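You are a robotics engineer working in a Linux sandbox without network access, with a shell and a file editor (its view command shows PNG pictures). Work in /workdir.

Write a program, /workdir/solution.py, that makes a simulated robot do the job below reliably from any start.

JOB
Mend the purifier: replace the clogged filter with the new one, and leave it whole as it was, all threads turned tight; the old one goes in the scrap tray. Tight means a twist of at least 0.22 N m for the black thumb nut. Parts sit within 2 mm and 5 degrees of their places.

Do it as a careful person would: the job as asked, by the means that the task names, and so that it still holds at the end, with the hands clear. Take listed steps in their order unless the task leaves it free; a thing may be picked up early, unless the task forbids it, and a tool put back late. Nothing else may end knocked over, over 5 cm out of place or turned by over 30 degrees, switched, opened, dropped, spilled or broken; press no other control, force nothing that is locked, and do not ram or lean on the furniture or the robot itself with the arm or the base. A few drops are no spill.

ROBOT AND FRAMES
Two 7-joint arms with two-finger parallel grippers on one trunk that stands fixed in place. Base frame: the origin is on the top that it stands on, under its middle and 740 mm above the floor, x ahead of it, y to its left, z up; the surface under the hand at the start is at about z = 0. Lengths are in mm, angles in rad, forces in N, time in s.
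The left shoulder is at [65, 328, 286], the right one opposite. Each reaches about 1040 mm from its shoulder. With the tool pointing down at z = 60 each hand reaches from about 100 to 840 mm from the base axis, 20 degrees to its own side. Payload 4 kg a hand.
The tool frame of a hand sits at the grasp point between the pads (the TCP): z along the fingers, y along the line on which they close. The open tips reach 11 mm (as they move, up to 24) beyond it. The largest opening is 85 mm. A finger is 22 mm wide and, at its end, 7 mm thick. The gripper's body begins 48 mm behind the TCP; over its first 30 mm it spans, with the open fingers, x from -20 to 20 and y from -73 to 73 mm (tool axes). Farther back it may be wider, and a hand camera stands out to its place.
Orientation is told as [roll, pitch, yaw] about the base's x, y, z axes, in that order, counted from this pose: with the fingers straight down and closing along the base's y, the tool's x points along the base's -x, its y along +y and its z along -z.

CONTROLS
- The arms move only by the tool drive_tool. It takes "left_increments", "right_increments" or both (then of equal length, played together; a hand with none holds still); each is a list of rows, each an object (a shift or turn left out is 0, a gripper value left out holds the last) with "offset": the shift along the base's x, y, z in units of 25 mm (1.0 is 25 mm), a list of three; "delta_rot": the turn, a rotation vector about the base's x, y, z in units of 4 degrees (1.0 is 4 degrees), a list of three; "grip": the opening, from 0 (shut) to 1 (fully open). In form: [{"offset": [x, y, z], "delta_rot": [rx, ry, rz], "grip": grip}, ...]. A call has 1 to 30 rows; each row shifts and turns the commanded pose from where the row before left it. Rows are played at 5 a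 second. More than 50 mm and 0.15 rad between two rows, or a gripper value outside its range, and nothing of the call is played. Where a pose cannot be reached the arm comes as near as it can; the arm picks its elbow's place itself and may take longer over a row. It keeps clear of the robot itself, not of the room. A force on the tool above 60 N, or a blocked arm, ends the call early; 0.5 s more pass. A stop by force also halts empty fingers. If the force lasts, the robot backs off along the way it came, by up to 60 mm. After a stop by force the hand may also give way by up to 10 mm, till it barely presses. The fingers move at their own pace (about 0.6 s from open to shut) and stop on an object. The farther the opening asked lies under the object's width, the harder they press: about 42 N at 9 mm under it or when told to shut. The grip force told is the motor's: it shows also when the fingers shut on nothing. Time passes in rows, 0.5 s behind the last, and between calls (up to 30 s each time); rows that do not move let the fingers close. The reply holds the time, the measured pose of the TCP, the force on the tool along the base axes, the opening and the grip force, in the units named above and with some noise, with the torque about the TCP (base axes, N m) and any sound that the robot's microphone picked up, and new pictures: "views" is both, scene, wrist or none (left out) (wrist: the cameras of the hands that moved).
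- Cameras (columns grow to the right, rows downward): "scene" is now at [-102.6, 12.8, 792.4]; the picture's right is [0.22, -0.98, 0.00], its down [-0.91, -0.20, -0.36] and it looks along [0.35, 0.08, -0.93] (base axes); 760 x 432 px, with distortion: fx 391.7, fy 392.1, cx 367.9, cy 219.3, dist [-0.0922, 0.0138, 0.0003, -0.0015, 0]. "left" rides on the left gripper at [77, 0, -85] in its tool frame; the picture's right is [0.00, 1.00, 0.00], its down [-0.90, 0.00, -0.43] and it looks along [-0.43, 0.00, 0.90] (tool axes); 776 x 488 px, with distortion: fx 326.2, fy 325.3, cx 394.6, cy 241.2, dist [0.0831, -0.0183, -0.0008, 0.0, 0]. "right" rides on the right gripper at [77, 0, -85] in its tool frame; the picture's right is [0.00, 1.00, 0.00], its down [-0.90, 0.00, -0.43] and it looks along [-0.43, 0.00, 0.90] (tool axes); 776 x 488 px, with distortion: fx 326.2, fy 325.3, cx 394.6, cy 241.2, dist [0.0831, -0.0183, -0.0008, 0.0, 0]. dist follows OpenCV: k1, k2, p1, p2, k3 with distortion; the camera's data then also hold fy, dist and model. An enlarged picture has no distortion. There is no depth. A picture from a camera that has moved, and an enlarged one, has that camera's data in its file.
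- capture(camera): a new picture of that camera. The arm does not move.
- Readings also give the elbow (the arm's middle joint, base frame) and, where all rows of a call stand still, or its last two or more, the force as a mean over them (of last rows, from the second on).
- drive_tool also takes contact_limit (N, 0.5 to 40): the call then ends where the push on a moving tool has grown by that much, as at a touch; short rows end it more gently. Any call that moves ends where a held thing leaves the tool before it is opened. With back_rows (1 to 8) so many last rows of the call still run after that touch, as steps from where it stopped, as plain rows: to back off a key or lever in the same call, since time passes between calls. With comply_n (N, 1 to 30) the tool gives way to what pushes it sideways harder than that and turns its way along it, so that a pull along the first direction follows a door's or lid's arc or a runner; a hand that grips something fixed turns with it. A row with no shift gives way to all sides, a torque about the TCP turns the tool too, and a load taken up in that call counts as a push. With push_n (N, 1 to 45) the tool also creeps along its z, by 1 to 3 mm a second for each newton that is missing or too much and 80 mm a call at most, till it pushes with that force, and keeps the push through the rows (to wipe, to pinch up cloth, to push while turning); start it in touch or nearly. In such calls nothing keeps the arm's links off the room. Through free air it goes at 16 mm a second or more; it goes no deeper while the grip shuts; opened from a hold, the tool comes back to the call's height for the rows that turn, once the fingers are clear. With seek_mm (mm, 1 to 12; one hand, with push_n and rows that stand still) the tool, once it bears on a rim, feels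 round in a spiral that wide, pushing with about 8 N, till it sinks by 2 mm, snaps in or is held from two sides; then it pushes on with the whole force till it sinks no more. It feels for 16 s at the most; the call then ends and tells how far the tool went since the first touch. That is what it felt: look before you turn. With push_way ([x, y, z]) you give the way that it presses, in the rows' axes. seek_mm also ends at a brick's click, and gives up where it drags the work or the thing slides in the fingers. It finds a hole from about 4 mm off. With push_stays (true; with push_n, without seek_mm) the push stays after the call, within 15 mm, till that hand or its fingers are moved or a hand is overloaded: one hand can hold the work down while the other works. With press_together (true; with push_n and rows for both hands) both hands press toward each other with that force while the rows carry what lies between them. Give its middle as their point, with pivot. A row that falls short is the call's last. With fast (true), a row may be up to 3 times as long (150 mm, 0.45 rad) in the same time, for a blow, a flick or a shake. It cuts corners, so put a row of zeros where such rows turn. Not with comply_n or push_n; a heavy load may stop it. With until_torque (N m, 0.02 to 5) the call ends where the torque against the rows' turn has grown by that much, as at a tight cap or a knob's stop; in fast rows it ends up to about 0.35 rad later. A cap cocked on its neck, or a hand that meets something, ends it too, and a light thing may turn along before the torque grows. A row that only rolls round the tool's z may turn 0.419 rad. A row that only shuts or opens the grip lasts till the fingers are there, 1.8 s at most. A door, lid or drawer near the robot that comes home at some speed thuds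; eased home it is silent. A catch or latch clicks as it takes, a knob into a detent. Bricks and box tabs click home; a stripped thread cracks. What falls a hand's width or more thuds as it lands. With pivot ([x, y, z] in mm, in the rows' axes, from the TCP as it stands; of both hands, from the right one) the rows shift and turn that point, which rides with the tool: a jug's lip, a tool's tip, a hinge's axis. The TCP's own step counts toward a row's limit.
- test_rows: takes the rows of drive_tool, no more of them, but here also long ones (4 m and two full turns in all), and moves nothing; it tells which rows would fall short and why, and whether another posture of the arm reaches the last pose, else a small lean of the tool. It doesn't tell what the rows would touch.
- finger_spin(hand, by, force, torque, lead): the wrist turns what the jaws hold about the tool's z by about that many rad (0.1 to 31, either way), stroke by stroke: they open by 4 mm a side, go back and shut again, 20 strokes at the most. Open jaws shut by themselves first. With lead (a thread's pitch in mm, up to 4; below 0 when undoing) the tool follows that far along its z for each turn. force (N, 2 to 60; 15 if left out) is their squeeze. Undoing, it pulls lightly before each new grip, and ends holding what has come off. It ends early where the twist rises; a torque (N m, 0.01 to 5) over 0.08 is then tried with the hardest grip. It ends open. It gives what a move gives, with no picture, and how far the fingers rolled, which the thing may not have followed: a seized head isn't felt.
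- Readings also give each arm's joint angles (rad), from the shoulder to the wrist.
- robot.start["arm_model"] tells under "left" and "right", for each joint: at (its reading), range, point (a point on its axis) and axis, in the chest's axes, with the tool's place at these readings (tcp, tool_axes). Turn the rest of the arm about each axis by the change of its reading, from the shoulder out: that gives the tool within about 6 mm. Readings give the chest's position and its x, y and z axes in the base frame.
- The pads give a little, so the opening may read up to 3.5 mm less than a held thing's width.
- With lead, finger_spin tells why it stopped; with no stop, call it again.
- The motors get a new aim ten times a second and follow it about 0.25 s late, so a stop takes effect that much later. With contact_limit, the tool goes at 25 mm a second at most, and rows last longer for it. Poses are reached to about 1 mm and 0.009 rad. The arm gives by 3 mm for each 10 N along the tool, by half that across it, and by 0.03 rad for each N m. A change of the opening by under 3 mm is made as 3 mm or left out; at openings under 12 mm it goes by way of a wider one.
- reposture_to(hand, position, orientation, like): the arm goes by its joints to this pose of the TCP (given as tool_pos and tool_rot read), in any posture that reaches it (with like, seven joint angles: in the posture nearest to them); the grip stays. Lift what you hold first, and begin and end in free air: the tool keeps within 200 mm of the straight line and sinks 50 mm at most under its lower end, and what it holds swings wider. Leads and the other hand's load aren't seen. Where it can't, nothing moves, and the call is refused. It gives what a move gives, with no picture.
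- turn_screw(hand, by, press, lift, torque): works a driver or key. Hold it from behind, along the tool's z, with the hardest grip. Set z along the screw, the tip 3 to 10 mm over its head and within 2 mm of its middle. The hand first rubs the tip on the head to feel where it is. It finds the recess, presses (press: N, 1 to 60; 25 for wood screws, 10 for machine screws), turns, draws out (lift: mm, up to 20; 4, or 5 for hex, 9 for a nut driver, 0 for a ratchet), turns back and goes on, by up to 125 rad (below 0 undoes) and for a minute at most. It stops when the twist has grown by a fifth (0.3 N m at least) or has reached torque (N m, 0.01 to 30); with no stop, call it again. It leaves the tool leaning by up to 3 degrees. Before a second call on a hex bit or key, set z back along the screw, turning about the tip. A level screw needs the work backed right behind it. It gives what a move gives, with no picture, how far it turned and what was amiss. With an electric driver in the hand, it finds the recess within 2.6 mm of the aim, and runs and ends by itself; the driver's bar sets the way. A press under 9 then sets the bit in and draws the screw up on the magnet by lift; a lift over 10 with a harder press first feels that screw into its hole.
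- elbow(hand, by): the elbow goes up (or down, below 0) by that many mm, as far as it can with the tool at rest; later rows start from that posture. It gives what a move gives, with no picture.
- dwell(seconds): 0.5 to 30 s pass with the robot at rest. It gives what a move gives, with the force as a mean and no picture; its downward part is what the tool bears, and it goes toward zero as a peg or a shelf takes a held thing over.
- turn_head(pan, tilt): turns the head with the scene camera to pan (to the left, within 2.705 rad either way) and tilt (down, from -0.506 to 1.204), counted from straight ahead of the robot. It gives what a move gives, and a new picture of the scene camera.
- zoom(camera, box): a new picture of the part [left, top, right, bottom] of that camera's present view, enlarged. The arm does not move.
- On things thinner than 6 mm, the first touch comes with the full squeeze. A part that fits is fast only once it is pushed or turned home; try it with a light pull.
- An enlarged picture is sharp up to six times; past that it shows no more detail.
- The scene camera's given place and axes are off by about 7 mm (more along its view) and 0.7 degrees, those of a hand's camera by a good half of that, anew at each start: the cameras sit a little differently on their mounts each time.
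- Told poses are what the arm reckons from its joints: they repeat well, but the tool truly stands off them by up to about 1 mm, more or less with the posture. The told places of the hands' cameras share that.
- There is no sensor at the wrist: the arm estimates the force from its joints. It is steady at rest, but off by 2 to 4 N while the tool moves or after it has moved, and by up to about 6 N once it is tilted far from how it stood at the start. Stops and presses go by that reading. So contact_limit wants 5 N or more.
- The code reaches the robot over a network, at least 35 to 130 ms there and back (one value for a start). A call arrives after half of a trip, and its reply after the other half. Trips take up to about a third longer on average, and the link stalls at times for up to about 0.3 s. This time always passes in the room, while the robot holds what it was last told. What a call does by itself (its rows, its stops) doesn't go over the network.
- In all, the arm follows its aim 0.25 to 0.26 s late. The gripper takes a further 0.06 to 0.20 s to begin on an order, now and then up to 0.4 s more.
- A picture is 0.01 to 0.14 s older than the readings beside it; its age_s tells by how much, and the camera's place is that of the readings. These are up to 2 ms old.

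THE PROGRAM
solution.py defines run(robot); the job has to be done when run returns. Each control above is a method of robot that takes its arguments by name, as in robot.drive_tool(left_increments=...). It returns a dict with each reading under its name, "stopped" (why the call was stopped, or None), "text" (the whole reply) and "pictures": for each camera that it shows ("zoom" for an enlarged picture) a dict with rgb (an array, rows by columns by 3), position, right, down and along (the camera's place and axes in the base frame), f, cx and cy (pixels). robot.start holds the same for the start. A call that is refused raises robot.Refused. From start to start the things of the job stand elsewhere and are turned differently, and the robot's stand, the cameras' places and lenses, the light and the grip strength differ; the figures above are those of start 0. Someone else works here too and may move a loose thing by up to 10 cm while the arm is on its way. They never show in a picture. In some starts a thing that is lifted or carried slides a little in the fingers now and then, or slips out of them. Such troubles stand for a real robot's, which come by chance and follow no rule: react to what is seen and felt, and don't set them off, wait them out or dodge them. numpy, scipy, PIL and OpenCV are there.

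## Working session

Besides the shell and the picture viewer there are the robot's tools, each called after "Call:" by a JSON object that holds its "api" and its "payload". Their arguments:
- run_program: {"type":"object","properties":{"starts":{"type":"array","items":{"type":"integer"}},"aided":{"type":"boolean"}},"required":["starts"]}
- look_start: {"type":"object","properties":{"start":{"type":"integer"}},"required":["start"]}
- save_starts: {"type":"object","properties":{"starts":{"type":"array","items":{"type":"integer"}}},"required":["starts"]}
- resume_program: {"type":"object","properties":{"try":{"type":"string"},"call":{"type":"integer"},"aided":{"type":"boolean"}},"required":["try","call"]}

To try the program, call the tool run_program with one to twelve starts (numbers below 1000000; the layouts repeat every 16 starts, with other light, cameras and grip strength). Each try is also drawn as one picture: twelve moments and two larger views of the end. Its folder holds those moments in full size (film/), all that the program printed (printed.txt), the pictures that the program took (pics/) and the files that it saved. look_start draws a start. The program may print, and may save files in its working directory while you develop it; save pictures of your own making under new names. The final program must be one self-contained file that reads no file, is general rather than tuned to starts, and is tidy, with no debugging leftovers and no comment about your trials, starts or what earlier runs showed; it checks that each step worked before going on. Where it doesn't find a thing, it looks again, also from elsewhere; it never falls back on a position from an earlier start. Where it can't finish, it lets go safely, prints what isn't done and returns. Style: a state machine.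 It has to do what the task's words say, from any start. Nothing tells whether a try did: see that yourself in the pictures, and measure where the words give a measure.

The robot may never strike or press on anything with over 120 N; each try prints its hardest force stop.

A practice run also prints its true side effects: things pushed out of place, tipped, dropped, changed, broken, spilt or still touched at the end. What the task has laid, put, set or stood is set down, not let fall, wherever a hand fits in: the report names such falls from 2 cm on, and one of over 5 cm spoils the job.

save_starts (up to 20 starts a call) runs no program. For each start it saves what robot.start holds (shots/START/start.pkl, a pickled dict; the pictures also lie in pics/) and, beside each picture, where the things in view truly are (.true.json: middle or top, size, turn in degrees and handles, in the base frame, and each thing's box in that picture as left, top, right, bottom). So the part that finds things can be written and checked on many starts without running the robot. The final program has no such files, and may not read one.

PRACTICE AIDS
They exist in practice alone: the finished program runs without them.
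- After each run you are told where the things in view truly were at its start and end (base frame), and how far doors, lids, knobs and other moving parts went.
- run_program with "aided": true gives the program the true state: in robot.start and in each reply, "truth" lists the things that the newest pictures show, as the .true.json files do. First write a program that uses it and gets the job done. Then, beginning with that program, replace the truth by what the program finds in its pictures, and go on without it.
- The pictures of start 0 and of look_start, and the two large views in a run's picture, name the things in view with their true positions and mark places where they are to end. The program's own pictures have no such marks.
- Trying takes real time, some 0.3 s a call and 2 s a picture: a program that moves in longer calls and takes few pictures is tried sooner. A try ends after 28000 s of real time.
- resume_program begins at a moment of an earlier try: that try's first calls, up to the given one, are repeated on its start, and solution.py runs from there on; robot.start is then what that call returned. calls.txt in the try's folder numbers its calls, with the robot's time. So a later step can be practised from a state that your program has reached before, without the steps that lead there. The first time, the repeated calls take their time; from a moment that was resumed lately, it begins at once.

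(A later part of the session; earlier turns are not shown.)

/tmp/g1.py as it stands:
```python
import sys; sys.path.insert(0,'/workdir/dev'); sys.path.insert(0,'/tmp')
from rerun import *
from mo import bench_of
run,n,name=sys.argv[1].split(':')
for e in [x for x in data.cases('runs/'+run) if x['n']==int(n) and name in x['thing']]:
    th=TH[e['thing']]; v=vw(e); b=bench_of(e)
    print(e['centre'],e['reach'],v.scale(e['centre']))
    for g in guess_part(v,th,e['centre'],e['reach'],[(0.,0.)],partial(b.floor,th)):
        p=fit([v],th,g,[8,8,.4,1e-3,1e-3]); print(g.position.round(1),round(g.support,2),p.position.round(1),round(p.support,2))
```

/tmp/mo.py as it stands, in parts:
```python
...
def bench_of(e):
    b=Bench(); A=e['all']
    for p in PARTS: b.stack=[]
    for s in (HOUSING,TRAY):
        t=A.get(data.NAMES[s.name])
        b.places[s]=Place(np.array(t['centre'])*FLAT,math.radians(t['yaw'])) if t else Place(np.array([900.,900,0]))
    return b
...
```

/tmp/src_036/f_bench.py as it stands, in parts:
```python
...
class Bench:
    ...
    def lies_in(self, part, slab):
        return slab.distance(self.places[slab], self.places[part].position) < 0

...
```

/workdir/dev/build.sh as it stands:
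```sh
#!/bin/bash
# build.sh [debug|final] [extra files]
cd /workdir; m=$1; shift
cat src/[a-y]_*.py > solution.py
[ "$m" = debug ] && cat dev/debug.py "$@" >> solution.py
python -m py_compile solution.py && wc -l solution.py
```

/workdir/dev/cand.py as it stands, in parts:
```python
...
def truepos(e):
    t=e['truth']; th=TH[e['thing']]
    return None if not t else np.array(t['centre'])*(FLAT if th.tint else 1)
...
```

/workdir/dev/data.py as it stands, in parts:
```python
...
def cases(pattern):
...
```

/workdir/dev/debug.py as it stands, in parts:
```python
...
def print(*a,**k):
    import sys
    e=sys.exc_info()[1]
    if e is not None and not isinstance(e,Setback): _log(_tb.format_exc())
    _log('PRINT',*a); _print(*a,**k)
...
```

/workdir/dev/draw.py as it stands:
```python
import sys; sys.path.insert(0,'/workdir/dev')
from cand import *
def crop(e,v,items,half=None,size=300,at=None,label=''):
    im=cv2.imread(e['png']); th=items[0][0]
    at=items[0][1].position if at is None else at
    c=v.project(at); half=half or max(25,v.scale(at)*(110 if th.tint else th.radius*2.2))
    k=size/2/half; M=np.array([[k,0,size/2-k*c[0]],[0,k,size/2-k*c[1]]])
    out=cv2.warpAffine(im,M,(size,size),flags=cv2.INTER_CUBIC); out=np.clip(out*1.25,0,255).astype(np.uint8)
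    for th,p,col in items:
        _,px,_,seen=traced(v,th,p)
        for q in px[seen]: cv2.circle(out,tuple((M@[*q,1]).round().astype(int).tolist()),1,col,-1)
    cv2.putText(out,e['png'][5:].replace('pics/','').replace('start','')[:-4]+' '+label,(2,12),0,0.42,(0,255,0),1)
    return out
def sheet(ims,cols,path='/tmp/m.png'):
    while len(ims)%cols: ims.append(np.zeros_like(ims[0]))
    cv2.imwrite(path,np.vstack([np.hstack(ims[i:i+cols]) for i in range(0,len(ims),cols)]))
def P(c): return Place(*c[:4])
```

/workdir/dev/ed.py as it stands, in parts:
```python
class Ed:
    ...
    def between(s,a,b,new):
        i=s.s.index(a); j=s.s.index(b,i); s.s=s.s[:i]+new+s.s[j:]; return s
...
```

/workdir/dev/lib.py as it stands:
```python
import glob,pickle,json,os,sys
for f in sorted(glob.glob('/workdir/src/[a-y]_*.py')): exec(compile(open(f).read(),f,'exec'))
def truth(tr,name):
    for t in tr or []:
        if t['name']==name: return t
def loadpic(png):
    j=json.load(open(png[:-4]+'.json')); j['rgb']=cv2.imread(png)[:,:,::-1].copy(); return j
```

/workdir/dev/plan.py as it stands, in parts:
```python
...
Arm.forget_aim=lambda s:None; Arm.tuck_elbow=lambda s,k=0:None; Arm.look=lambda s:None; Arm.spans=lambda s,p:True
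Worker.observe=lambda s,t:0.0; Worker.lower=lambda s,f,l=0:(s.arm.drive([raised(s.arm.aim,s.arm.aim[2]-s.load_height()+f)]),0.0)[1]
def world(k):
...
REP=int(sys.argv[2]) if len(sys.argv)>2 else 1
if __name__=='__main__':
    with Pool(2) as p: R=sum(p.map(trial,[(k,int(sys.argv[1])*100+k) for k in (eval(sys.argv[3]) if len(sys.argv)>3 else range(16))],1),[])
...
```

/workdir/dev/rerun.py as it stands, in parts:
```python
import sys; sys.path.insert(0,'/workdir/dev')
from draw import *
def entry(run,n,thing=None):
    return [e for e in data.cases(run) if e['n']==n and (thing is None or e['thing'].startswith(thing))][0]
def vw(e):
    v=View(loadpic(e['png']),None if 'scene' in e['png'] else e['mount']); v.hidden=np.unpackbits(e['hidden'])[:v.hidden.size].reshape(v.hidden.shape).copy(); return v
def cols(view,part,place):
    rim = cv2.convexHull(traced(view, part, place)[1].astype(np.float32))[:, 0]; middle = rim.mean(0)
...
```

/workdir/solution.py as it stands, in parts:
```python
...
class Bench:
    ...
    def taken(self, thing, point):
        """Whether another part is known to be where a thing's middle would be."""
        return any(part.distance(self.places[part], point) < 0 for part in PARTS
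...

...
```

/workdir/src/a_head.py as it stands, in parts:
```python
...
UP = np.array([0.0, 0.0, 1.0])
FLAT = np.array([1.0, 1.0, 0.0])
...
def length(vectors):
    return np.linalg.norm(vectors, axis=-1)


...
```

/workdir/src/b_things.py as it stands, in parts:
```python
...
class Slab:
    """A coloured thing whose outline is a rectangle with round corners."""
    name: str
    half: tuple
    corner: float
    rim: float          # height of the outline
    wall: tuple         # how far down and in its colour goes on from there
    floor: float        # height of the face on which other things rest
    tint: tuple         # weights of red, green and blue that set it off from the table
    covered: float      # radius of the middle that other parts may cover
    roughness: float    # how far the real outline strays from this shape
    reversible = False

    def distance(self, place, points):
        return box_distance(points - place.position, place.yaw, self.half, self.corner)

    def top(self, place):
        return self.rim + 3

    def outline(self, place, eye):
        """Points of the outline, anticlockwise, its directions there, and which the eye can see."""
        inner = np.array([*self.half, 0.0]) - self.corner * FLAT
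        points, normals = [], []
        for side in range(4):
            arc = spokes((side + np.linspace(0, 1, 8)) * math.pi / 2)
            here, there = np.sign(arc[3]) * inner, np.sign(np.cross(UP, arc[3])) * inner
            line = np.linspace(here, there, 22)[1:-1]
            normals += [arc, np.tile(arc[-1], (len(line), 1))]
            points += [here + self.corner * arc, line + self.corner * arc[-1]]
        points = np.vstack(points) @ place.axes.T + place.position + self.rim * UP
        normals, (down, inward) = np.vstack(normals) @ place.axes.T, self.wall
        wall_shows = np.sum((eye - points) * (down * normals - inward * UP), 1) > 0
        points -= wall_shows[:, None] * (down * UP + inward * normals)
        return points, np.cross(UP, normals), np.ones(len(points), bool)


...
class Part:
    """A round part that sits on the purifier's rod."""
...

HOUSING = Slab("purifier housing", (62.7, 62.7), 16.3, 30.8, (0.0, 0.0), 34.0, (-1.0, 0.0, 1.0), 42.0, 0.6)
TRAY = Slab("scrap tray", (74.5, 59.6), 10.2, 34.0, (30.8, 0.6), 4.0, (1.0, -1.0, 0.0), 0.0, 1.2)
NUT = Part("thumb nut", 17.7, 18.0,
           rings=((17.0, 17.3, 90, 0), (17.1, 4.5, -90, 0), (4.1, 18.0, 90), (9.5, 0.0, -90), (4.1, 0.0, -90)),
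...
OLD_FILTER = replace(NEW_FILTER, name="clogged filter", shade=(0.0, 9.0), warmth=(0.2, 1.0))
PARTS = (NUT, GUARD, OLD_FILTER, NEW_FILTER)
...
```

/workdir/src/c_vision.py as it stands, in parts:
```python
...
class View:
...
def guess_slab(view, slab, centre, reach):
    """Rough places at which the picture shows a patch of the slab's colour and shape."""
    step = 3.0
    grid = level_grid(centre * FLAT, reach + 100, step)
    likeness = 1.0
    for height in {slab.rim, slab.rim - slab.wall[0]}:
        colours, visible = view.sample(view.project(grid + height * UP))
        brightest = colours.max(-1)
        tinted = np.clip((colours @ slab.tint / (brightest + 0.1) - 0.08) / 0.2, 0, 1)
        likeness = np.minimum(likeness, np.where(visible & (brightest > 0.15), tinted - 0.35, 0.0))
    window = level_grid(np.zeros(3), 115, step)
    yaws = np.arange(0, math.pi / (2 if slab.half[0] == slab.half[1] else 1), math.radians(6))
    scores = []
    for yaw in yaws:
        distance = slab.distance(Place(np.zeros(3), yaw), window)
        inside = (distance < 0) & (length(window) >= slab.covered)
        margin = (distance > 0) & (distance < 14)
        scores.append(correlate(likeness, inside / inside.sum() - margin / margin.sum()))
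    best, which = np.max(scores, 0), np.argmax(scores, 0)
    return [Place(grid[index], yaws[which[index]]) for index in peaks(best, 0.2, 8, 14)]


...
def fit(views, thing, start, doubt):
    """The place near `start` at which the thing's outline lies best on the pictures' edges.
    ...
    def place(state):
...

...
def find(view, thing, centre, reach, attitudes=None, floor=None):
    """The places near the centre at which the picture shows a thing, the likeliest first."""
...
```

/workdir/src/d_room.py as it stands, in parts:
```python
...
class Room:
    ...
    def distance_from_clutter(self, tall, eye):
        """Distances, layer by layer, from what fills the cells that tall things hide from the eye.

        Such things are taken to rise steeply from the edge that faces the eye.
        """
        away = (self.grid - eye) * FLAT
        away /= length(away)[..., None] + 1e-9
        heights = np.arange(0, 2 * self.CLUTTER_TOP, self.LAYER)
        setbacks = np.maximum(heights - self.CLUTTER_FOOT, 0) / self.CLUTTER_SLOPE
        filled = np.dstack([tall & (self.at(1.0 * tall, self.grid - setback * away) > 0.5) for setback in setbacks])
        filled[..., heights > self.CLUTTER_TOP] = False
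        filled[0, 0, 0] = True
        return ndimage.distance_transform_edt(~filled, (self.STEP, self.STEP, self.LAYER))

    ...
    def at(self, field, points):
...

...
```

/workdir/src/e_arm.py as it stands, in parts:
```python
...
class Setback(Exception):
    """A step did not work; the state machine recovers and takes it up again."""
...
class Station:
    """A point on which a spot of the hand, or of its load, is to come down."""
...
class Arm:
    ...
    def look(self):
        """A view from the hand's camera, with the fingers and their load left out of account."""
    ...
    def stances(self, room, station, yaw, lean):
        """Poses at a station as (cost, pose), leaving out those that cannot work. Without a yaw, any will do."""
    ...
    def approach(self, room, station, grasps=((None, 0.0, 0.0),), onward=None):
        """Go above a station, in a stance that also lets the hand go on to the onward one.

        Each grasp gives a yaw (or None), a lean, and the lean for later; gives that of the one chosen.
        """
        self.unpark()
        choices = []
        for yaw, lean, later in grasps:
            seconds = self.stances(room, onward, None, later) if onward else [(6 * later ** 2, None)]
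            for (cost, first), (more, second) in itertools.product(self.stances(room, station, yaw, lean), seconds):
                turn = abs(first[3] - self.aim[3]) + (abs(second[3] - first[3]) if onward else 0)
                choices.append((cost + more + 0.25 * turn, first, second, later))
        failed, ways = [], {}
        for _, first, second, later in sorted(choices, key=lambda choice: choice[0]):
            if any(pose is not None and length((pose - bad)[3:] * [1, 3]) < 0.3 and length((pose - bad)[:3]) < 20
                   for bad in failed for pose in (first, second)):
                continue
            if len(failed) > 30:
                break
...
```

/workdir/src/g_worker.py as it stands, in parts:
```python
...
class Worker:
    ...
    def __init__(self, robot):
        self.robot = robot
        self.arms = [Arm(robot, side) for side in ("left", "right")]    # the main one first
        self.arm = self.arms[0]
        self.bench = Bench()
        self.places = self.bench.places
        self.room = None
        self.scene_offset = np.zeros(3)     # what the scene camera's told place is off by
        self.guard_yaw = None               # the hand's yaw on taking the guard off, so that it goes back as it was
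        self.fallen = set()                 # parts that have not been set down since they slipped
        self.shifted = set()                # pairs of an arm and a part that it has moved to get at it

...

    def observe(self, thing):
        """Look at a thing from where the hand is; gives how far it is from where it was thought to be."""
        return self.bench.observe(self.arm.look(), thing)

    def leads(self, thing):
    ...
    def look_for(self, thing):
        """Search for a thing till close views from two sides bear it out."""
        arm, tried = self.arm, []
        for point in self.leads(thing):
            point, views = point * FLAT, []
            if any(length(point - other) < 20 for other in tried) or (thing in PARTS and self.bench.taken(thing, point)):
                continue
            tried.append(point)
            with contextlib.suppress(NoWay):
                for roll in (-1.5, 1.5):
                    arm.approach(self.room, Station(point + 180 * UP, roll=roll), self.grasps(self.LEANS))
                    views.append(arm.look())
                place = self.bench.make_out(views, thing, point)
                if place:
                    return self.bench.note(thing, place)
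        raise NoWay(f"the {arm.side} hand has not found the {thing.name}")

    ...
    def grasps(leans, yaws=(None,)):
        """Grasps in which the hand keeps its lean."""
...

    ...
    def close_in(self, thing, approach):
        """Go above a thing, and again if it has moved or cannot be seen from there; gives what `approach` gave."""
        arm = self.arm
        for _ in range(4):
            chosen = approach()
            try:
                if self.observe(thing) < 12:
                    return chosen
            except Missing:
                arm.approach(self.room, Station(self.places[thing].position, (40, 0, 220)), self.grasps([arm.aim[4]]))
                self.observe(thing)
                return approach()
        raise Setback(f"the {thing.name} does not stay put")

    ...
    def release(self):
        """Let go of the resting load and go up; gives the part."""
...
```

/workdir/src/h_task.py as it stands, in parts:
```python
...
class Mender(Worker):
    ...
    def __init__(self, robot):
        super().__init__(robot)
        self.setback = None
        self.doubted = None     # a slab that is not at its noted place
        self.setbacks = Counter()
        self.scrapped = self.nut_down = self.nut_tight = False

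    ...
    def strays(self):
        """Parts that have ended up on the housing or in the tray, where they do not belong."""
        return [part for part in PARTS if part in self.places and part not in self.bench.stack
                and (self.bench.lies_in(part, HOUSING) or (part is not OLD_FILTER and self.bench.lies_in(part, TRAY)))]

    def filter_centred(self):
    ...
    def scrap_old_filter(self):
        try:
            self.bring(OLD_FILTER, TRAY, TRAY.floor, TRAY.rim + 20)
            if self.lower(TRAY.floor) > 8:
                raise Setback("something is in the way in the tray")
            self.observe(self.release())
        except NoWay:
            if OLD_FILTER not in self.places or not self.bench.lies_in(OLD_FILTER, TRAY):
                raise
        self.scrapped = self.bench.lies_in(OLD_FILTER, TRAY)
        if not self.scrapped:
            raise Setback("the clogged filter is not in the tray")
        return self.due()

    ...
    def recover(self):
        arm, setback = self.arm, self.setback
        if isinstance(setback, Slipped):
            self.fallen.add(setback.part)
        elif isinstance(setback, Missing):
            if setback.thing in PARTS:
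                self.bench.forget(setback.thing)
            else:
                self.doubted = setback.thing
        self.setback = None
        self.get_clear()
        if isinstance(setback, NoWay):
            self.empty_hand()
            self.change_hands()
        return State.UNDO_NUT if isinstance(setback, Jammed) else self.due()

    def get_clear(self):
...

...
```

View /tmp/m.png

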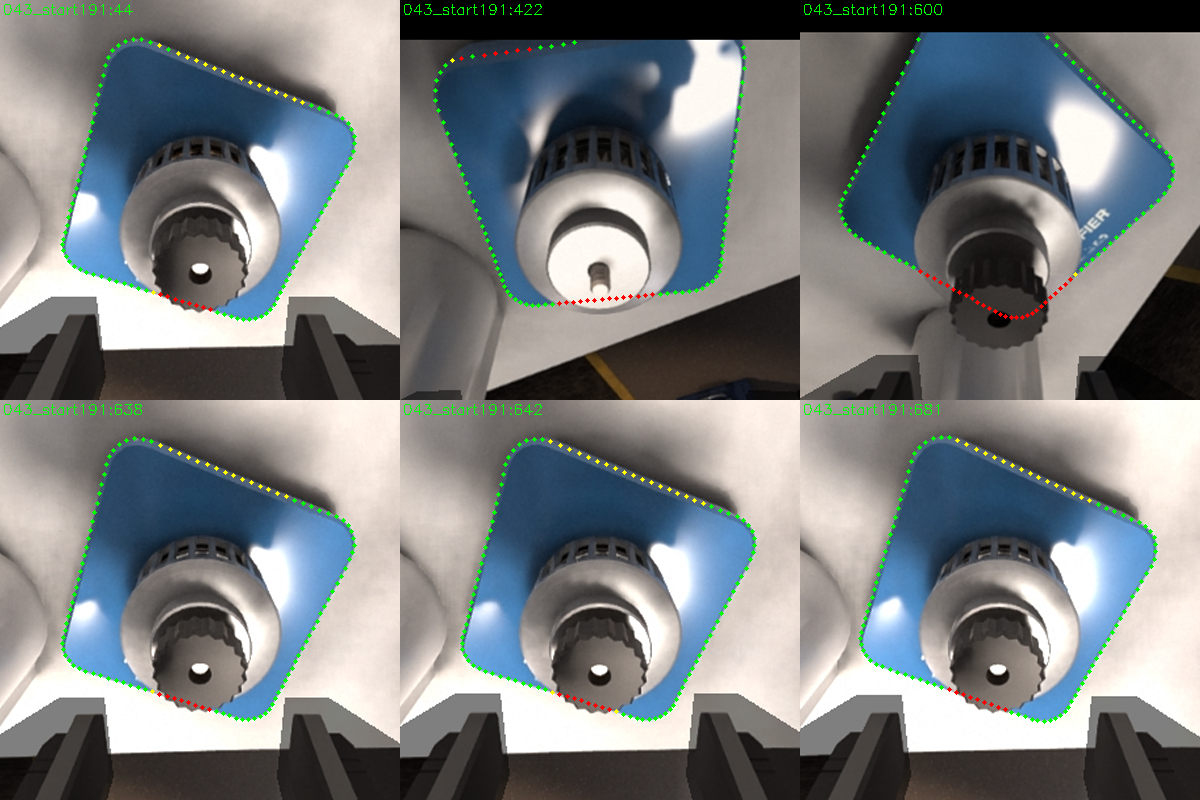

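```bash
cd /workdir && python - <<'E'
import sys; sys.path.insert(0,'/workdir/dev'); from ed import Ed
with Ed('src/b_things.py') as e:
    e.rep('''    covered: float      # radius of the middle that other parts may cover
    roughness: float    # how far the real outline strays from this shape
    reversible = False
''','''    roughness: float    # how far the real outline strays from this shape
    tower: tuple = ((0.0, 0.0),)    # radii and heights of what may stand on its middle, the widest first
    reversible = False
''')
    e.rep('''        return points, np.cross(UP, normals), np.ones(len(points), bool)
''','''        sight = (eye - points) / (eye - points)[:, 2:]
        seen = [length((points - place.position + (height - self.rim) * sight) * FLAT) > radius
                for radius, height in self.tower]
        return points, np.cross(UP, normals), np.all(seen, 0)
''')
    e.between('HOUSING = Slab(','NUT = Part(','''HOUSING = Slab("purifier housing", half=(62.7, 62.7), corner=16.3, rim=30.8, wall=(0.0, 0.0), floor=34.0,
               tint=(-1.0, 0.0, 1.0), roughness=0.6, tower=((36.0, 55.0), (36.0, 77.0), (22.0, 92.0), (19.0, 108.0)))
TRAY = Slab("scrap tray", half=(74.5, 59.6), corner=10.2, rim=34.0, wall=(30.8, 0.6), floor=4.0,
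            tint=(1.0, -1.0, 0.0), roughness=1.2)
''')
with Ed('src/c_vision.py') as e:
    e.rep("(length(window) >= slab.covered)","(length(window) >= 1.15 * slab.tower[0][0])")
E
dev/build.sh final; cat > /tmp/g3.py <<'E'
import sys; sys.path.insert(0,'/workdir/dev'); sys.path.insert(0,'/tmp')
from rerun import *
from multiprocessing import Pool
C=[e for pat in ('runs/041*','runs/042*','runs/043*') for e in data.cases(pat) if 'purif' in e['thing'] and e['reach']>0 and e['truth']]
V=[dict(tower=((36.,31.),)),{},dict(roughness=0.9),dict(roughness=1.2)]
def w(e):
    v=vw(e); out=[]; G=guess_slab(v,HOUSING,e['centre'],e['reach']); t=np.array(e['truth']['centre'])*FLAT
    for k in V:
        th=replace(HOUSING,**k); good=(0,np.nan); bad=0
        for g in G:
            p=fit([v],th,g,[8,8,v.height_doubt,.3,1e-3]); sight=p.position-v.origin; pos=v.origin+sight*(g.position-v.origin)[2]/sight[2]; err=length(pos-t)
            if err<25: good=max(good,(p.support,err))
            else: bad=max(bad,p.support)
        out.append((*good,bad))
    return out
if __name__=='__main__':
    with Pool(2) as p: R=np.array(p.map(w,C))
    for name,m in (('scene',['scene' in e['png'] for e in C]),('uncal',['scene' not in e['png'] and e['mount'] is None for e in C]),('cal',['scene' not in e['png'] and e['mount'] is not None for e in C])):
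        m=np.array(m); print(name,m.sum())
        for i,k in enumerate(V): print(i,'sup',np.percentile(R[m,i,0],[0,2,10,50]).round(2),'err',np.nanpercentile(R[m,i,1],[50,90,100]).round(2),'bad',np.sort(R[m,i,2])[-3:].round(2))
E
time python /tmp/g3.py
```

```text
1824 solution.py
scene 22
0 sup [0.7  0.74 0.84 1.  ] err [ 7.49 14.62 21.51] bad [0.38 0.43 0.45]
1 sup [0.7  0.74 0.84 1.  ] err [ 7.49 14.62 21.51] bad [0.38 0.43 0.45]
2 sup [0.7  0.74 0.84 1.  ] err [ 7.49 14.62 21.51] bad [0.38 0.43 0.45]
3 sup [0.7  0.74 0.84 1.  ] err [ 7.49 14.62 21.51] bad [0.38 0.43 0.45]
uncal 132
0 sup [0.45 0.62 0.84 0.98] err [ 3.69  6.54 10.31] bad [0.33 0.45 0.51]
1 sup [0.54 0.75 0.88 1.  ] err [ 3.7   6.51 10.39] bad [0.5  0.51 0.66]
2 sup [0.54 0.75 0.88 1.  ] err [ 3.7   6.51 10.36] bad [0.5  0.51 0.66]
3 sup [0.66 0.78 0.91 1.  ] err [ 3.7   6.51 10.21] bad [0.51 0.58 0.66]
cal 276
0 sup [0.   0.56 0.81 0.94] err [0.7  1.17 1.49] bad [0.17 0.18 0.21]
1 sup [0.   0.66 0.93 1.  ] err [0.7  1.17 1.48] bad [0.2  0.22 0.23]
2 sup [0.   0.68 0.94 1.  ] err [0.7  1.17 1.48] bad [0.22 0.23 0.28]
3 sup [0.   0.72 0.96 1.  ] err [0.7  1.17 1.48] bad [0.25 0.26 0.35]
real	5m19.747s
user	10m17.158s
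sys	0m4.255s
```

```bash
cd /workdir && sed -i 's/tint=(-1.0, 0.0, 1.0), roughness=0.6, tower/tint=(-1.0, 0.0, 1.0), roughness=1.2, tower/' src/b_things.py && dev/build.sh final && sed -i 's/^V=.*/V=[{}]/' /tmp/g3.py && cat >> /tmp/g3.py <<'E'
    for e,r in zip(C,R[:,0]):
        if r[0]<0.7 or r[2]>0.45: print(e['png'][5:],e['n'],e['reach'],r.round(2))
E
python /tmp/g3.py
```

```text
1824 solution.py
scene 22
0 sup [0.7  0.74 0.84 1.  ] err [ 7.49 14.62 21.51] bad [0.38 0.43 0.45]
uncal 132
0 sup [0.66 0.78 0.91 1.  ] err [ 3.7   6.51 10.21] bad [0.51 0.58 0.66]
cal 276
0 sup [0.   0.72 0.96 1.  ] err [0.7  1.17 1.48] bad [0.25 0.26 0.35]
041_start41/pics/022_right.png 18 130 [ 0.66 10.21  0.08]
042_start163/pics/033_right.png 27 130 [0.98 1.37 0.66]
042_start163/pics/036_right.png 30 130 [0.97 2.58 0.47]
042_start170/pics/011_scene.png 9 380 [0.7  9.21 0.45]
043_start179/pics/033_right.png 27 130 [0.98 1.1  0.58]
043_start179/pics/037_right.png 30 130 [1.   1.95 0.51]
043_start184/pics/456_right.png 425 16.0 [ 0. nan  0.]
043_start184/pics/456_right.png 425 130.0 [ 0. nan  0.]
043_start191/pics/647_right.png 611 16.0 [0.65 0.49 0.04]
043_start191/pics/647_right.png 611 130.0 [0.65 0.49 0.04]
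043_start191/pics/681_right.png 642 16.0 [0.67 0.84 0.03]
```

```bash
cd /workdir && cat > /tmp/g4.py <<'E'
import sys; sys.path.insert(0,'/workdir/dev'); sys.path.insert(0,'/tmp')
from rerun import *
from mo import bench_of
from multiprocessing import Pool
C=[e for pat in sys.argv[1:] for e in data.cases('runs/'+pat) if not TH[e['thing']].tint and e['reach']==16 and e['truth'] and e['truth']['tilt'] in(0,180) and length((truepos(e)-e['centre'])[:2])<16]
def w(e):
    v=vw(e); b=bench_of(e); th=TH[e['thing']]; at=[(0.,0. if th.reversible else math.radians(e['truth']['tilt']))]
    P=find(v,th,e['centre'],16,at,partial(b.floor,th))
    return (P[0].support,length((P[0].position-truepos(e))[:2])) if P else (0,np.nan)
if __name__=='__main__':
    with Pool(2) as p: R=np.array(p.map(w,C))
    for name in ('clogged','new','guard','nut'):
        m=np.array([name in e['thing'] for e in C]); print(name,m.sum(),'sup',np.percentile(R[m,0],[0,2,10,50]).round(2),'err',np.nanpercentile(R[m,1],[50,90,100]).round(2))
    for e,r in zip(C,R):
        if r[0]<0.62 or r[1]>1.8: print(e['png'][5:],e['n'],e['thing'],r.round(2))
E
python /tmp/g4.py '041*' '042*' '043*'
```

```text
clogged 51 sup [0.62 0.65 0.76 0.84] err [0.65 1.11 1.83]
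new 70 sup [0.61 0.64 0.74 0.83] err [0.59 1.08 1.62]
guard 123 sup [0.54 0.63 0.69 0.79] err [0.75 1.4  3.6 ]
nut 87 sup [0.57 0.61 0.67 0.75] err [0.73 2.12 4.43]
041_start34/pics/296_right.png 271 thumb nut [0.65 1.9 ]
041_start38/pics/217_right.png 193 thumb nut [0.82 1.82]
041_start41/pics/233_right.png 207 thumb nut [0.74 2.14]
041_start43/pics/150_right.png 131 clogged filter [0.62 0.66]
041_start44/pics/227_right.png 203 thumb nut [0.59 0.09]
041_start44/pics/246_right.png 221 thumb nut [0.66 2.1 ]
041_start45/pics/172_left.png 152 filter guard [0.89 1.93]
041_start45/pics/194_left.png 172 thumb nut [0.78 1.88]
041_start45/pics/210_left.png 188 thumb nut [0.78 2.24]
041_start46/pics/199_left.png 178 thumb nut [0.78 2.3 ]
042_start160/pics/209_right.png 187 thumb nut [0.72 2.25]
042_start161/pics/206_right.png 184 thumb nut [0.76 1.9 ]
042_start163/pics/238_right.png 216 thumb nut [0.72 2.67]
042_start167/pics/213_right.png 189 thumb nut [0.57 0.62]
042_start167/pics/234_right.png 209 thumb nut [0.68 1.9 ]
042_start168/pics/239_right.png 217 thumb nut [0.68 3.3 ]
042_start170/pics/203_left.png 182 thumb nut [0.84 2.39]
043_start184/pics/309_right.png 282 filter guard [0.54 3.6 ]
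043_start186/pics/271_left.png 244 thumb nut [0.68 2.45]
043_start189/pics/194_left.png 172 clogged filter [0.86 1.83]
043_start189/pics/419_left.png 387 thumb nut [0.75 2.08]
043_start191/pics/154_right.png 132 filter guard [0.61 0.68]
043_start191/pics/215_right.png 190 new filter [0.61 0.75]
043_start191/pics/280_right.png 254 filter guard [0.81 1.86]
043_start191/pics/636_left.png 600 thumb nut [0.68 4.43]
```

```bash
cd /workdir && python - <<'E'
import sys; sys.path.insert(0,'/workdir/dev'); from ed import Ed
with Ed('src/b_things.py') as e:
    e.rep('''               tint=(-1.0, 0.0, 1.0), roughness=1.2, tower=((36.0, 55.0), (36.0, 77.0), (22.0, 92.0), (19.0, 108.0)))
''','''               tint=(-1.0, 0.0, 1.0), tower=((36.0, 55.0), (36.0, 77.0), (22.0, 92.0), (19.0, 108.0)))
''')
    e.rep('''            tint=(1.0, -1.0, 0.0), roughness=1.2)
''','''            tint=(1.0, -1.0, 0.0))
''')
    e.rep('''    roughness: float    # how far the real outline strays from this shape
    tower: tuple = ((0.0, 0.0),)    # radii and heights of what may stand on its middle, the widest first
    reversible = False
''','''    tower: tuple = ((0.0, 0.0),)    # radii and heights of what may stand on its middle, the widest first
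    roughness = 1.2     # how far the real outline strays from this shape
''')
with Ed('src/d_room.py') as e:
    e.rep('''        filled = np.dstack([tall & (self.at(1.0 * tall, self.grid - setback * away) > 0.5) for setback in setbacks])
''','''        filled = np.dstack([tall & (self.at(1.0 * tall, self.grid - inset * away) > 0.5) for inset in insets])
''')
    e.rep("setbacks = np.maximum(heights","insets = np.maximum(heights")
with Ed('src/e_arm.py') as e:
    e.rep('''            seconds = self.stances(room, onward, None, later) if onward else [(6 * later ** 2, None)]
            for (cost, first), (more, second) in itertools.product(self.stances(room, station, yaw, lean), seconds):
''','''            firsts = self.stances(room, station, yaw, lean)
            seconds = self.stances(room, onward, None, later) if onward else [(6 * later ** 2, None)]
            for (cost, first), (more, second) in itertools.product(firsts, seconds):
''')
with Ed('src/g_worker.py') as e:
    e.rep("# the hand's yaw on taking the guard off, so that it goes back as it was","# the hand's yaw on taking the guard off, to put it back as it was")
    e.rep('''            if any(length(point - other) < 20 for other in tried) or (thing in PARTS and self.bench.taken(thing, point)):
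                continue
''','''            occupied = thing in PARTS and self.bench.taken(thing, point)
            if occupied or any(length(point - other) < 20 for other in tried):
                continue
''')
    e.rep('''                arm.approach(self.room, Station(self.places[thing].position, (40, 0, 220)), self.grasps([arm.aim[4]]))
''','''                farther = Station(self.places[thing].position, spot=(40, 0, 220))
                arm.approach(self.room, farther, self.grasps([arm.aim[4]]))
''')
    e.rep('''        self.release()
        view = arm.look()
        self.bench.observe(view, HOUSING)
        self.bench.observe(view, part)
''','''        self.observe(HOUSING, self.release())
        if part not in self.bench.stack:
            raise Setback(f"the {part.name} is not on the rod")
''')
    e.rep('''    def observe(self, thing):
        """Look at a thing from where the hand is; gives how far it is from where it was thought to be."""
        return self.bench.observe(self.arm.look(), thing)
''','''    def observe(self, *things):
        """Look at things from where the hand is; gives how far they are from where they were thought to be."""
        view = self.arm.look()
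        return max([self.bench.observe(view, thing) for thing in things])
''')
with Ed('src/h_task.py') as e:
    e.rep('''        return [part for part in PARTS if part in self.places and part not in self.bench.stack
                and (self.bench.lies_in(part, HOUSING) or (part is not OLD_FILTER and self.bench.lies_in(part, TRAY)))]
''','''        loose = [part for part in PARTS if part in self.places and part not in self.bench.stack]
        return [part for part in loose
                if self.bench.lies_in(part, HOUSING) or (part is not OLD_FILTER and self.bench.lies_in(part, TRAY))]
''')
    e.rep('''            self.observe(self.release())
        except NoWay:''','''            self.observe(TRAY, self.release())
        except NoWay:''')
    e.rep('''        arm, setback = self.arm, self.setback
        if isinstance(setback, Slipped):''','''        setback, self.setback = self.setback, None
        if isinstance(setback, Slipped):''')
    e.rep('''        self.setback = None
        self.get_clear()
''','''        self.get_clear()
''')
E
grep -n "reversible" src/*.py | cut -c1-140; awk 'length>115{print FILENAME":"FNR": "length}' src/*.py; sed -i 's/^Worker.observe=lambda s,t:0.0/Worker.observe=lambda s,*t:0.0/' dev/plan.py
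```

```text
src/b_things.py:103:    reversible: bool = False
src/b_things.py:109:        ends = 1 if self.reversible else 2
src/b_things.py:116:        tilts = [step * math.pi / 10 for step in range(1, 5 if self.reversible else 10) if step != 5]
src/b_things.py:176:                  reversible=True)
src/g_worker.py:144:        tops = [math.atan2(place.axis[1], place.axis[0]) + end * math.pi for end in range(1 + part.reversible)]
src/g_worker.py:203:        if part.reversible and abs(quarters) == 2:
src/h_task.py:84: 116
```

```bash
cd /workdir && python - <<'E'
import sys; sys.path.insert(0,'/workdir/dev'); from ed import Ed
with Ed('src/h_task.py') as e:
    e.rep('''        return [part for part in loose
                if self.bench.lies_in(part, HOUSING) or (part is not OLD_FILTER and self.bench.lies_in(part, TRAY))]
''','''        return [part for part in loose if self.bench.lies_in(part, HOUSING)
                or (part is not OLD_FILTER and self.bench.lies_in(part, TRAY))]
''')
E
dev/build.sh debug
```

```text
1905 solution.py
```

Call:
{"api": "run_program", "payload": {"starts": [191,194,198,201,203,204,205,206], "aided": true}}

```text
start 191: the program ran to its end; ended at 1092 s after 255 calls; force stops 0; side effects: none; picture: runs/044_start191/film.png
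truly, at the start (base frame, mm): blue purifier housing middle [72.0, 187.0, 51.0], turned -111.0 degrees; new filter middle [228.0, 146.0, 20.0], turned -20.0 degrees; steel filter guard middle [72.0, 187.0, 62.0], turned -111.0 degrees; black thumb nut middle [72.0, 187.0, 99.0], turned -111.0 degrees; scrap top [137.0, -24.0, 4.0], turned 82.0 degrees; leaflet middle [461.0, 107.0, 133.0], turned -110.0 degrees; small white push button middle [303.0, 480.0, 18.0], turned -90.0 degrees; leaflet middle [467.0, 720.0, 133.0], turned -90.0 degrees; blue push button middle [228.0, 515.0, 18.0], turned -90.0 degrees; yellow push button middle [228.0, 445.0, 18.0], turned -90.0 degrees; scrap tray middle [137.0, -24.0, 18.0], turned 82.0 degrees; wooden controller case middle [178.0, 720.0, 29.0], turned -90.0 degrees; yellow push button middle [68.0, 515.0, 18.0], turned -90.0 degrees; red push button middle [68.0, 445.0, 18.0], turned -90.0 degrees
truly, at the end (base frame, mm): blue purifier housing middle [74.0, 191.0, 51.0], turned -112.0 degrees; new filter middle [74.0, 190.0, 54.0], turned -20.0 degrees; steel filter guard middle [75.0, 190.0, 62.0], turned -112.0 degrees; black thumb nut middle [74.0, 191.0, 99.0], turned -75.0 degrees; clogged filter middle [137.0, -24.0, 24.0], turned -112.0 degrees; scrap top [137.0, -24.0, 4.0], turned 82.0 degrees; scrap tray middle [137.0, -24.0, 18.0], turned 82.0 degrees; red push button middle [68.0, 445.0, 18.0], turned -90.0 degrees; blue push button middle [148.0, 445.0, 18.0], turned -90.0 degrees; yellow push button middle [228.0, 445.0, 18.0], turned -90.0 degrees; yellow push button middle [68.0, 515.0, 18.0], turned -90.0 degrees; red push button middle [148.0, 515.0, 18.0], turned -90.0 degrees; leaflet middle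 [461.0, 107.0, 133.0], turned -110.0 degrees; blue push button middle [228.0, 515.0, 18.0], turned -90.0 degrees; small white push button middle [303.0, 480.0, 18.0], turned -90.0 degrees
The thumb nut took a twist of about 0.47 N m.
The purifier is mended.

start 194: the program ran to its end; ended at 692 s after 232 calls; force stops 0; side effects: none; picture: runs/044_start194/film.png
truly, at the start (base frame, mm): blue purifier housing middle [184.0, 72.0, 51.0], turned -76.0 degrees; new filter middle [235.0, 265.0, 20.0], turned -33.0 degrees; steel filter guard middle [184.0, 72.0, 62.0], turned -76.0 degrees; black thumb nut middle [184.0, 72.0, 99.0], turned -76.0 degrees; clogged filter middle [184.0, 72.0, 54.0], turned -76.0 degrees; scrap top [152.0, -122.0, 4.0], turned -62.0 degrees; leaflet middle [467.0, 30.0, 133.0], turned -92.0 degrees; small white push button middle [303.0, 530.0, 18.0], turned -90.0 degrees; yellow push button middle [228.0, 495.0, 18.0], turned -90.0 degrees; leaflet middle [467.0, 770.0, 133.0], turned -90.0 degrees; scrap tray middle [152.0, -122.0, 18.0], turned -62.0 degrees
truly, at the end (base frame, mm): blue purifier housing middle [188.0, 72.0, 51.0], turned -78.0 degrees; new filter middle [187.0, 72.0, 54.0], turned -34.0 degrees; steel filter guard middle [187.0, 73.0, 62.0], turned -78.0 degrees; black thumb nut middle [188.0, 72.0, 99.0], turned -178.0 degrees; clogged filter middle [150.0, -123.0, 24.0], turned -77.0 degrees; scrap top [152.0, -122.0, 4.0], turned -62.0 degrees; scrap tray middle [152.0, -122.0, 18.0], turned -62.0 degrees; leaflet middle [467.0, 30.0, 133.0], turned -92.0 degrees
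The thumb nut took a twist of about 0.51 N m.
The purifier is mended.

start 198: the program ran to its end; ended at 716 s after 237 calls; force stops 0; side effects: none; picture: runs/044_start198/film.png
truly, at the start (base frame, mm): blue purifier housing middle [206.0, 57.0, 51.0], turned -122.0 degrees; new filter middle [49.0, 184.0, 20.0], turned 122.0 degrees; steel filter guard middle [206.0, 57.0, 62.0], turned -122.0 degrees; black thumb nut middle [206.0, 57.0, 99.0], turned -122.0 degrees; clogged filter middle [206.0, 57.0, 54.0], turned -122.0 degrees; scrap top [82.0, -166.0, 4.0], turned -76.0 degrees; leaflet middle [444.0, 142.0, 133.0], turned -100.0 degrees; small white push button middle [303.0, 480.0, 18.0], turned -90.0 degrees; yellow push button middle [228.0, 445.0, 18.0], turned -90.0 degrees; scrap tray middle [82.0, -166.0, 18.0], turned -76.0 degrees
truly, at the end (base frame, mm): blue purifier housing middle [207.0, 57.0, 51.0], turned -123.0 degrees; new filter middle [207.0, 58.0, 54.0], turned 122.0 degrees; steel filter guard middle [207.0, 58.0, 62.0], turned -123.0 degrees; black thumb nut middle [207.0, 57.0, 99.0], turned 166.0 degrees; clogged filter middle [82.0, -166.0, 24.0], turned -123.0 degrees; scrap top [82.0, -166.0, 4.0], turned -76.0 degrees; leaflet middle [444.0, 142.0, 133.0], turned -100.0 degrees; scrap tray middle [82.0, -166.0, 18.0], turned -76.0 degrees
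The thumb nut took a twist of about 0.45 N m.
The purifier is mended.

start 201: the program ran to its end; ended at 708 s after 232 calls; force stops 0; side effects: none; picture: runs/044_start201/film.png
truly, at the start (base frame, mm): blue purifier housing middle [212.0, 95.0, 51.0], turned -96.0 degrees; new filter middle [83.0, 226.0, 20.0], turned 76.0 degrees; steel filter guard middle [212.0, 95.0, 62.0], turned -96.0 degrees; black thumb nut middle [212.0, 95.0, 99.0], turned -96.0 degrees; clogged filter middle [212.0, 95.0, 54.0], turned -96.0 degrees; scrap top [146.0, -150.0, 4.0], turned -112.0 degrees; leaflet middle [426.0, -55.0, 133.0], turned -99.0 degrees; leaflet middle [467.0, 720.0, 133.0], turned -90.0 degrees; small white push button middle [303.0, 480.0, 18.0], turned -90.0 degrees; blue push button middle [228.0, 515.0, 18.0], turned -90.0 degrees; yellow push button middle [228.0, 445.0, 18.0], turned -90.0 degrees; scrap tray middle [146.0, -150.0, 18.0], turned -112.0 degrees
truly, at the end (base frame, mm): blue purifier housing middle [215.0, 95.0, 51.0], turned -97.0 degrees; new filter middle [215.0, 95.0, 54.0], turned 75.0 degrees; steel filter guard middle [215.0, 95.0, 62.0], turned -97.0 degrees; black thumb nut middle [215.0, 95.0, 99.0], turned 119.0 degrees; clogged filter middle [146.0, -150.0, 24.0], turned -96.0 degrees; scrap top [146.0, -150.0, 4.0], turned -112.0 degrees; leaflet middle [426.0, -55.0, 133.0], turned -99.0 degrees; scrap tray middle [146.0, -150.0, 18.0], turned -112.0 degrees; yellow push button middle [228.0, 445.0, 18.0], turned -90.0 degrees
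The thumb nut took a twist of about 0.47 N m.
The purifier is mended.

start 203: the program ran to its end; ended at 694 s after 236 calls; force stops 0; side effects: none; picture: runs/044_start203/film.png
truly, at the start (base frame, mm): blue purifier housing middle [181.0, 37.0, 51.0], turned -88.0 degrees; new filter middle [63.0, 115.0, 20.0], turned -10.0 degrees; steel filter guard middle [181.0, 37.0, 62.0], turned -88.0 degrees; black thumb nut middle [181.0, 37.0, 99.0], turned -88.0 degrees; clogged filter middle [181.0, 37.0, 54.0], turned -88.0 degrees; scrap top [239.0, -166.0, 4.0], turned -74.0 degrees; leaflet middle [469.0, 135.0, 133.0], turned -94.0 degrees; scrap tray middle [239.0, -166.0, 18.0], turned -74.0 degrees; small white push button middle [303.0, 480.0, 18.0], turned -90.0 degrees; yellow push button middle [228.0, 445.0, 18.0], turned -90.0 degrees
truly, at the end (base frame, mm): blue purifier housing middle [182.0, 37.0, 51.0], turned -89.0 degrees; new filter middle [182.0, 37.0, 54.0], turned -9.0 degrees; steel filter guard middle [183.0, 37.0, 62.0], turned -89.0 degrees; black thumb nut middle [182.0, 37.0, 99.0], turned 141.0 degrees; clogged filter middle [238.0, -166.0, 24.0], turned -89.0 degrees; scrap top [239.0, -166.0, 4.0], turned -74.0 degrees; scrap tray middle [239.0, -166.0, 18.0], turned -74.0 degrees; leaflet middle [469.0, 135.0, 133.0], turned -94.0 degrees
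The thumb nut took a twist of about 0.49 N m.
The purifier is mended.

start 204: the program ran to its end; ended at 851 s after 335 calls; force stops 0; side effects: none; picture: runs/044_start204/film.png
truly, at the start (base frame, mm): blue purifier housing middle [170.0, 53.0, 51.0], turned -44.0 degrees; new filter middle [170.0, 216.0, 20.0], turned 176.0 degrees; steel filter guard middle [170.0, 53.0, 62.0], turned -44.0 degrees; black thumb nut middle [170.0, 53.0, 99.0], turned -44.0 degrees; scrap top [126.0, -173.0, 4.0], turned -112.0 degrees; leaflet middle [372.0, -61.0, 133.0], turned -90.0 degrees; small white push button middle [303.0, 480.0, 18.0], turned -90.0 degrees; yellow push button middle [228.0, 445.0, 18.0], turned -90.0 degrees; blue push button middle [228.0, 515.0, 18.0], turned -90.0 degrees; leaflet middle [467.0, 720.0, 133.0], turned -90.0 degrees; scrap tray middle [126.0, -173.0, 18.0], turned -112.0 degrees
truly, at the end (base frame, mm): blue purifier housing middle [169.0, 54.0, 51.0], turned -43.0 degrees; steel filter guard middle [169.0, 53.0, 62.0], turned -44.0 degrees; black thumb nut middle [169.0, 54.0, 99.0], turned 108.0 degrees; clogged filter middle [126.0, -172.0, 24.0], turned 17.0 degrees; scrap top [126.0, -173.0, 4.0], turned -112.0 degrees; leaflet middle [372.0, -61.0, 133.0], turned -90.0 degrees; scrap tray middle [126.0, -173.0, 18.0], turned -112.0 degrees
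Setback while trying to put the guard back: the filter guard has moved
Setback while trying to put the thumb nut back: the thumb nut is not in sight
Setback while trying to put the thumb nut back: the thumb nut is not in sight
Setback while trying to put the thumb nut back: the thumb nut is not in sight
The thumb nut took a twist of about 0.52 N m.
The purifier is mended.

start 205: the program ran to its end; ended at 751 s after 303 calls; force stops 0; side effects: none; picture: runs/044_start205/film.png
truly, at the start (base frame, mm): blue purifier housing middle [159.0, -130.0, 51.0], turned 100.0 degrees; new filter middle [6.0, -201.0, 20.0], turned -140.0 degrees; steel filter guard middle [159.0, -130.0, 62.0], turned 100.0 degrees; black thumb nut middle [159.0, -130.0, 99.0], turned 100.0 degrees; clogged filter middle [159.0, -130.0, 54.0], turned 100.0 degrees; scrap top [93.0, 137.0, 4.0], turned 87.0 degrees
truly, at the end (base frame, mm): blue purifier housing middle [158.0, -131.0, 51.0], turned 100.0 degrees; new filter middle [158.0, -131.0, 54.0], turned -139.0 degrees; steel filter guard middle [158.0, -131.0, 62.0], turned 100.0 degrees; black thumb nut middle [158.0, -131.0, 99.0], turned 63.0 degrees; clogged filter middle [93.0, 137.0, 24.0], turned 55.0 degrees; scrap top [93.0, 137.0, 4.0], turned 87.0 degrees; scrap tray middle [93.0, 137.0, 18.0], turned 87.0 degrees; leaflet middle [-182.0, -189.0, 133.0], turned 82.0 degrees
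Setback while trying to put the thumb nut back: the thumb nut is not in sight
The thumb nut took a twist of about 0.50 N m.
The purifier is mended.

start 206: the program ran to its end; ended at 725 s after 264 calls; force stops 0; side effects: none; picture: runs/044_start206/film.png
truly, at the start (base frame, mm): blue purifier housing middle [77.0, -160.0, 51.0], turned 90.0 degrees; new filter middle [160.0, -322.0, 20.0], turned -120.0 degrees; steel filter guard middle [77.0, -160.0, 62.0], turned 90.0 degrees; black thumb nut middle [77.0, -160.0, 99.0], turned 90.0 degrees; scrap top [166.0, 52.0, 4.0], turned 122.0 degrees; yellow push button middle [182.0, -565.0, 18.0], turned 90.0 degrees
truly, at the end (base frame, mm): blue purifier housing middle [79.0, -161.0, 51.0], turned 90.0 degrees; new filter middle [79.0, -161.0, 54.0], turned -121.0 degrees; steel filter guard middle [79.0, -161.0, 62.0], turned 89.0 degrees; black thumb nut middle [79.0, -161.0, 99.0], turned 39.0 degrees; clogged filter middle [168.0, 52.0, 24.0], turned 90.0 degrees; scrap top [166.0, 52.0, 4.0], turned 122.0 degrees; scrap tray middle [166.0, 52.0, 18.0], turned 122.0 degrees; leaflet middle [-210.0, -56.0, 133.0], turned 88.0 degrees; yellow push button middle [22.0, -495.0, 18.0], turned 90.0 degrees
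The thumb nut took a twist of about 0.47 N m.
The purifier is mended.
```

```bash
cd /workdir && for r in 204 205; do echo "## $r"; awk '/===== fit_nut/{p=1} /===== run_nut/{p=0} p' runs/044_start$r/log.txt | grep "capt\|FIND\|PRINT\|MAKE" | sed -E 's/ (H|F|G|O|T)\[[^]]*\]z[^ ]*//g' | cut -c1-150; done
```

```text
## 204
189 capt N[51 168]z0y139
   FIND thumb nut r16 [51.3 169.3 9] yaw -132 tilt 0 sup 0.68 n1 err [0.3 1.3 0] 0.2s
191 capt N[51 168]z0y139
   FIND thumb nut r16 none err None 0.2s
   FIND thumb nut r130 none err None 0.4s
PRINT Setback while trying to put the thumb nut back: the thumb nut is not in sight
195 capt N[51 168]z0y139
   FIND thumb nut r120 [51.4 169.2 9] yaw -0 tilt 0 sup 0.64 n2 err [0.4 1.2 0] 6.0s
199 capt N[51 168]z0y139
204 capt N[51 168]z0y139
   MAKEOUT thumb nut [51 169 0] [51.6 169.5 9] yaw -5 tilt -0 sup 0.00 truth ([51.0, 168.0, 9.0], 0) 5.2s
209 capt N[51 168]z0y139
   FIND thumb nut r16 [51.2 169.1 9] yaw -5 tilt 0 sup 0.64 n1 err [0.2 1.1 -0] 0.2s
212 capt N[51 168]z0y139
   FIND thumb nut r16 none err None 0.2s
   FIND thumb nut r130 none err None 0.4s
PRINT Setback while trying to put the thumb nut back: the thumb nut is not in sight
216 capt N[51 168]z0y139
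   FIND thumb nut r120 [51.4 169.4 9] yaw -0 tilt 0 sup 0.66 n2 err [0.4 1.4 0] 6.5s
219 capt N[51 168]z0y139
224 capt N[51 168]z0y139
   MAKEOUT thumb nut [51 169 0] [51.4 169.5 9] yaw -1 tilt -0 sup 0.00 truth ([51.0, 168.0, 9.0], 0) 5.0s
229 capt N[51 168]z0y139
   FIND thumb nut r16 [51.5 169.4 9] yaw -1 tilt 0 sup 0.64 n1 err [0.5 1.4 0] 0.2s
233 capt N[51 168]z0y139
   FIND thumb nut r16 none err None 0.2s
   FIND thumb nut r130 none err None 0.5s
PRINT Setback while trying to put the thumb nut back: the thumb nut is not in sight
237 capt N[51 168]z0y139
   FIND thumb nut r120 [51.3 169.2 9] yaw -0 tilt 0 sup 0.69 n1 err [0.3 1.2 0] 6.8s
240 capt N[51 168]z0y139
245 capt N[51 168]z0y139
   MAKEOUT thumb nut [51 169 0] [51.7 169.4 9] yaw -3 tilt -0 sup 0.00 truth ([51.0, 168.0, 9.0], 0) 4.8s
250 capt N[51 168]z0y139
   FIND thumb nut r16 [51.4 169.1 9] yaw -3 tilt 0 sup 0.67 n1 err [0.4 1.1 -0] 0.2s
255 capt N[51 168]z0y139
   FIND thumb nut r16 [51.8 169.1 9] yaw -3 tilt 0 sup 0.80 n1 err [0.8 1.1 0] 0.2s
265 capt N[169 52]z138y140TILT1
   FIND purifier housing r16 [169.9 53.7 0] yaw 47 tilt 0 sup 1.00 n1 err [-0.1 0.7 0] 0.2s
271 capt N[170 53]z98y140
   FIND purifier housing r16 [169.7 53.6 0] yaw 47 tilt 0 sup 0.95 n1 err [-0.3 0.6 0] 0.3s
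   FIND thumb nut r16 [168.2 51.6 102.5] yaw -137 tilt 0 sup 0.75 n1 err [-1.8 -1.4 -4.5] 0.2s
## 205
170 capt N[194 -262]z0y91
   FIND thumb nut r16 [193.8 -262.3 9] yaw -131 tilt 0 sup 0.80 n2 err [-0.2 -0.3 0] 0.2s
173 capt N[117 -261]z0y90
   FIND thumb nut r16 none err None 0.0s
   FIND thumb nut r130 none err None 0.5s
PRINT Setback while trying to put the thumb nut back: the thumb nut is not in sight
177 capt N[117 -261]z0y90
   FIND thumb nut r120 [117.2 -262.1 9] yaw 0 tilt 0 sup 0.73 n2 err [0.2 -1.1 0] 4.0s
202 capt N[117 -261]z0y90
206 capt N[117 -261]z0y90
   MAKEOUT thumb nut [117 -262 0] [116.1 -262.6 9] yaw 0 tilt 0 sup 0.00 truth ([117.0, -261.0, 9.0], 0) 4.8s
223 capt N[117 -261]z0y90
   FIND thumb nut r16 [116.4 -262.5 9] yaw 0 tilt 0 sup 0.78 n1 err [-0.6 -1.5 0] 0.2s
227 capt N[117 -261]z0y90
   FIND thumb nut r16 [117.1 -261.9 9] yaw 0 tilt 0 sup 0.82 n1 err [0.1 -0.9 0] 0.2s
235 capt N[157 -131]z135y91
   FIND purifier housing r16 [157.2 -130.6 0] yaw 10 tilt 0 sup 1.00 n1 err [-0.8 0.4 0] 0.2s
240 capt N[158 -131]z98y91
   FIND purifier housing r16 [157.2 -131.7 0] yaw 10 tilt 0 sup 0.97 n1 err [-0.8 -0.7 0] 0.2s
   FIND thumb nut r16 [154.1 -133.1 102.5] yaw -151 tilt 0 sup 0.66 n1 err [-3.9 -2.1 -4.5] 0.2s
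```

```bash
cd /workdir && dev/build.sh final && python /tmp/v.py 044_start204:191:nut 044_start204:212:nut 044_start204:255:nut; python /tmp/g1.py 044_start204:191:nut
```

```text
1826 solution.py
044_start204:191:nut thumb nut [ 51.8 168.7   9. ] -0.1 0.81 (np.True_, np.False_, (array([0.15, 0.14, 0.14], dtype=float32), array([0.87, 0.86, 0.87], dtype=float32)))
044_start204:212:nut thumb nut [ 51.5 168.8   9. ] 0.04 0.82 (np.True_, np.True_, (array([0.12, 0.12, 0.13], dtype=float32), array([0.85, 0.84, 0.85], dtype=float32)))
044_start204:255:nut thumb nut [ 51.8 169.1   9. ] -0.03 0.8 (np.True_, np.True_, (array([0.17, 0.16, 0.17], dtype=float32), array([0.95, 0.96, 0.95], dtype=float32)))
[ 51.34768277 169.33651436   9.        ] 16.0 2.203919540521566
[ 51.3 169.3   9. ] 0.62 [ 51.8 168.7   9. ] 0.82
[ 59.3 173.3   9. ] 0.29 [ 56.4 172.2   9. ] 0.31
[ 51.34768277 169.33651436   9.        ] 130.0 2.203919540521566
[-58.7  83.3   9. ] 0.26 [-58.7  84.3   9. ] 0.16
[-62.7 243.3   9. ] 0.26 [-63.6 242.2   9. ] 0.21
[ 51.3 169.3   9. ] 0.62 [ 51.8 168.7   9. ] 0.82
[ 59.3 173.3   9. ] 0.29 [ 56.4 172.2   9. ] 0.31
```

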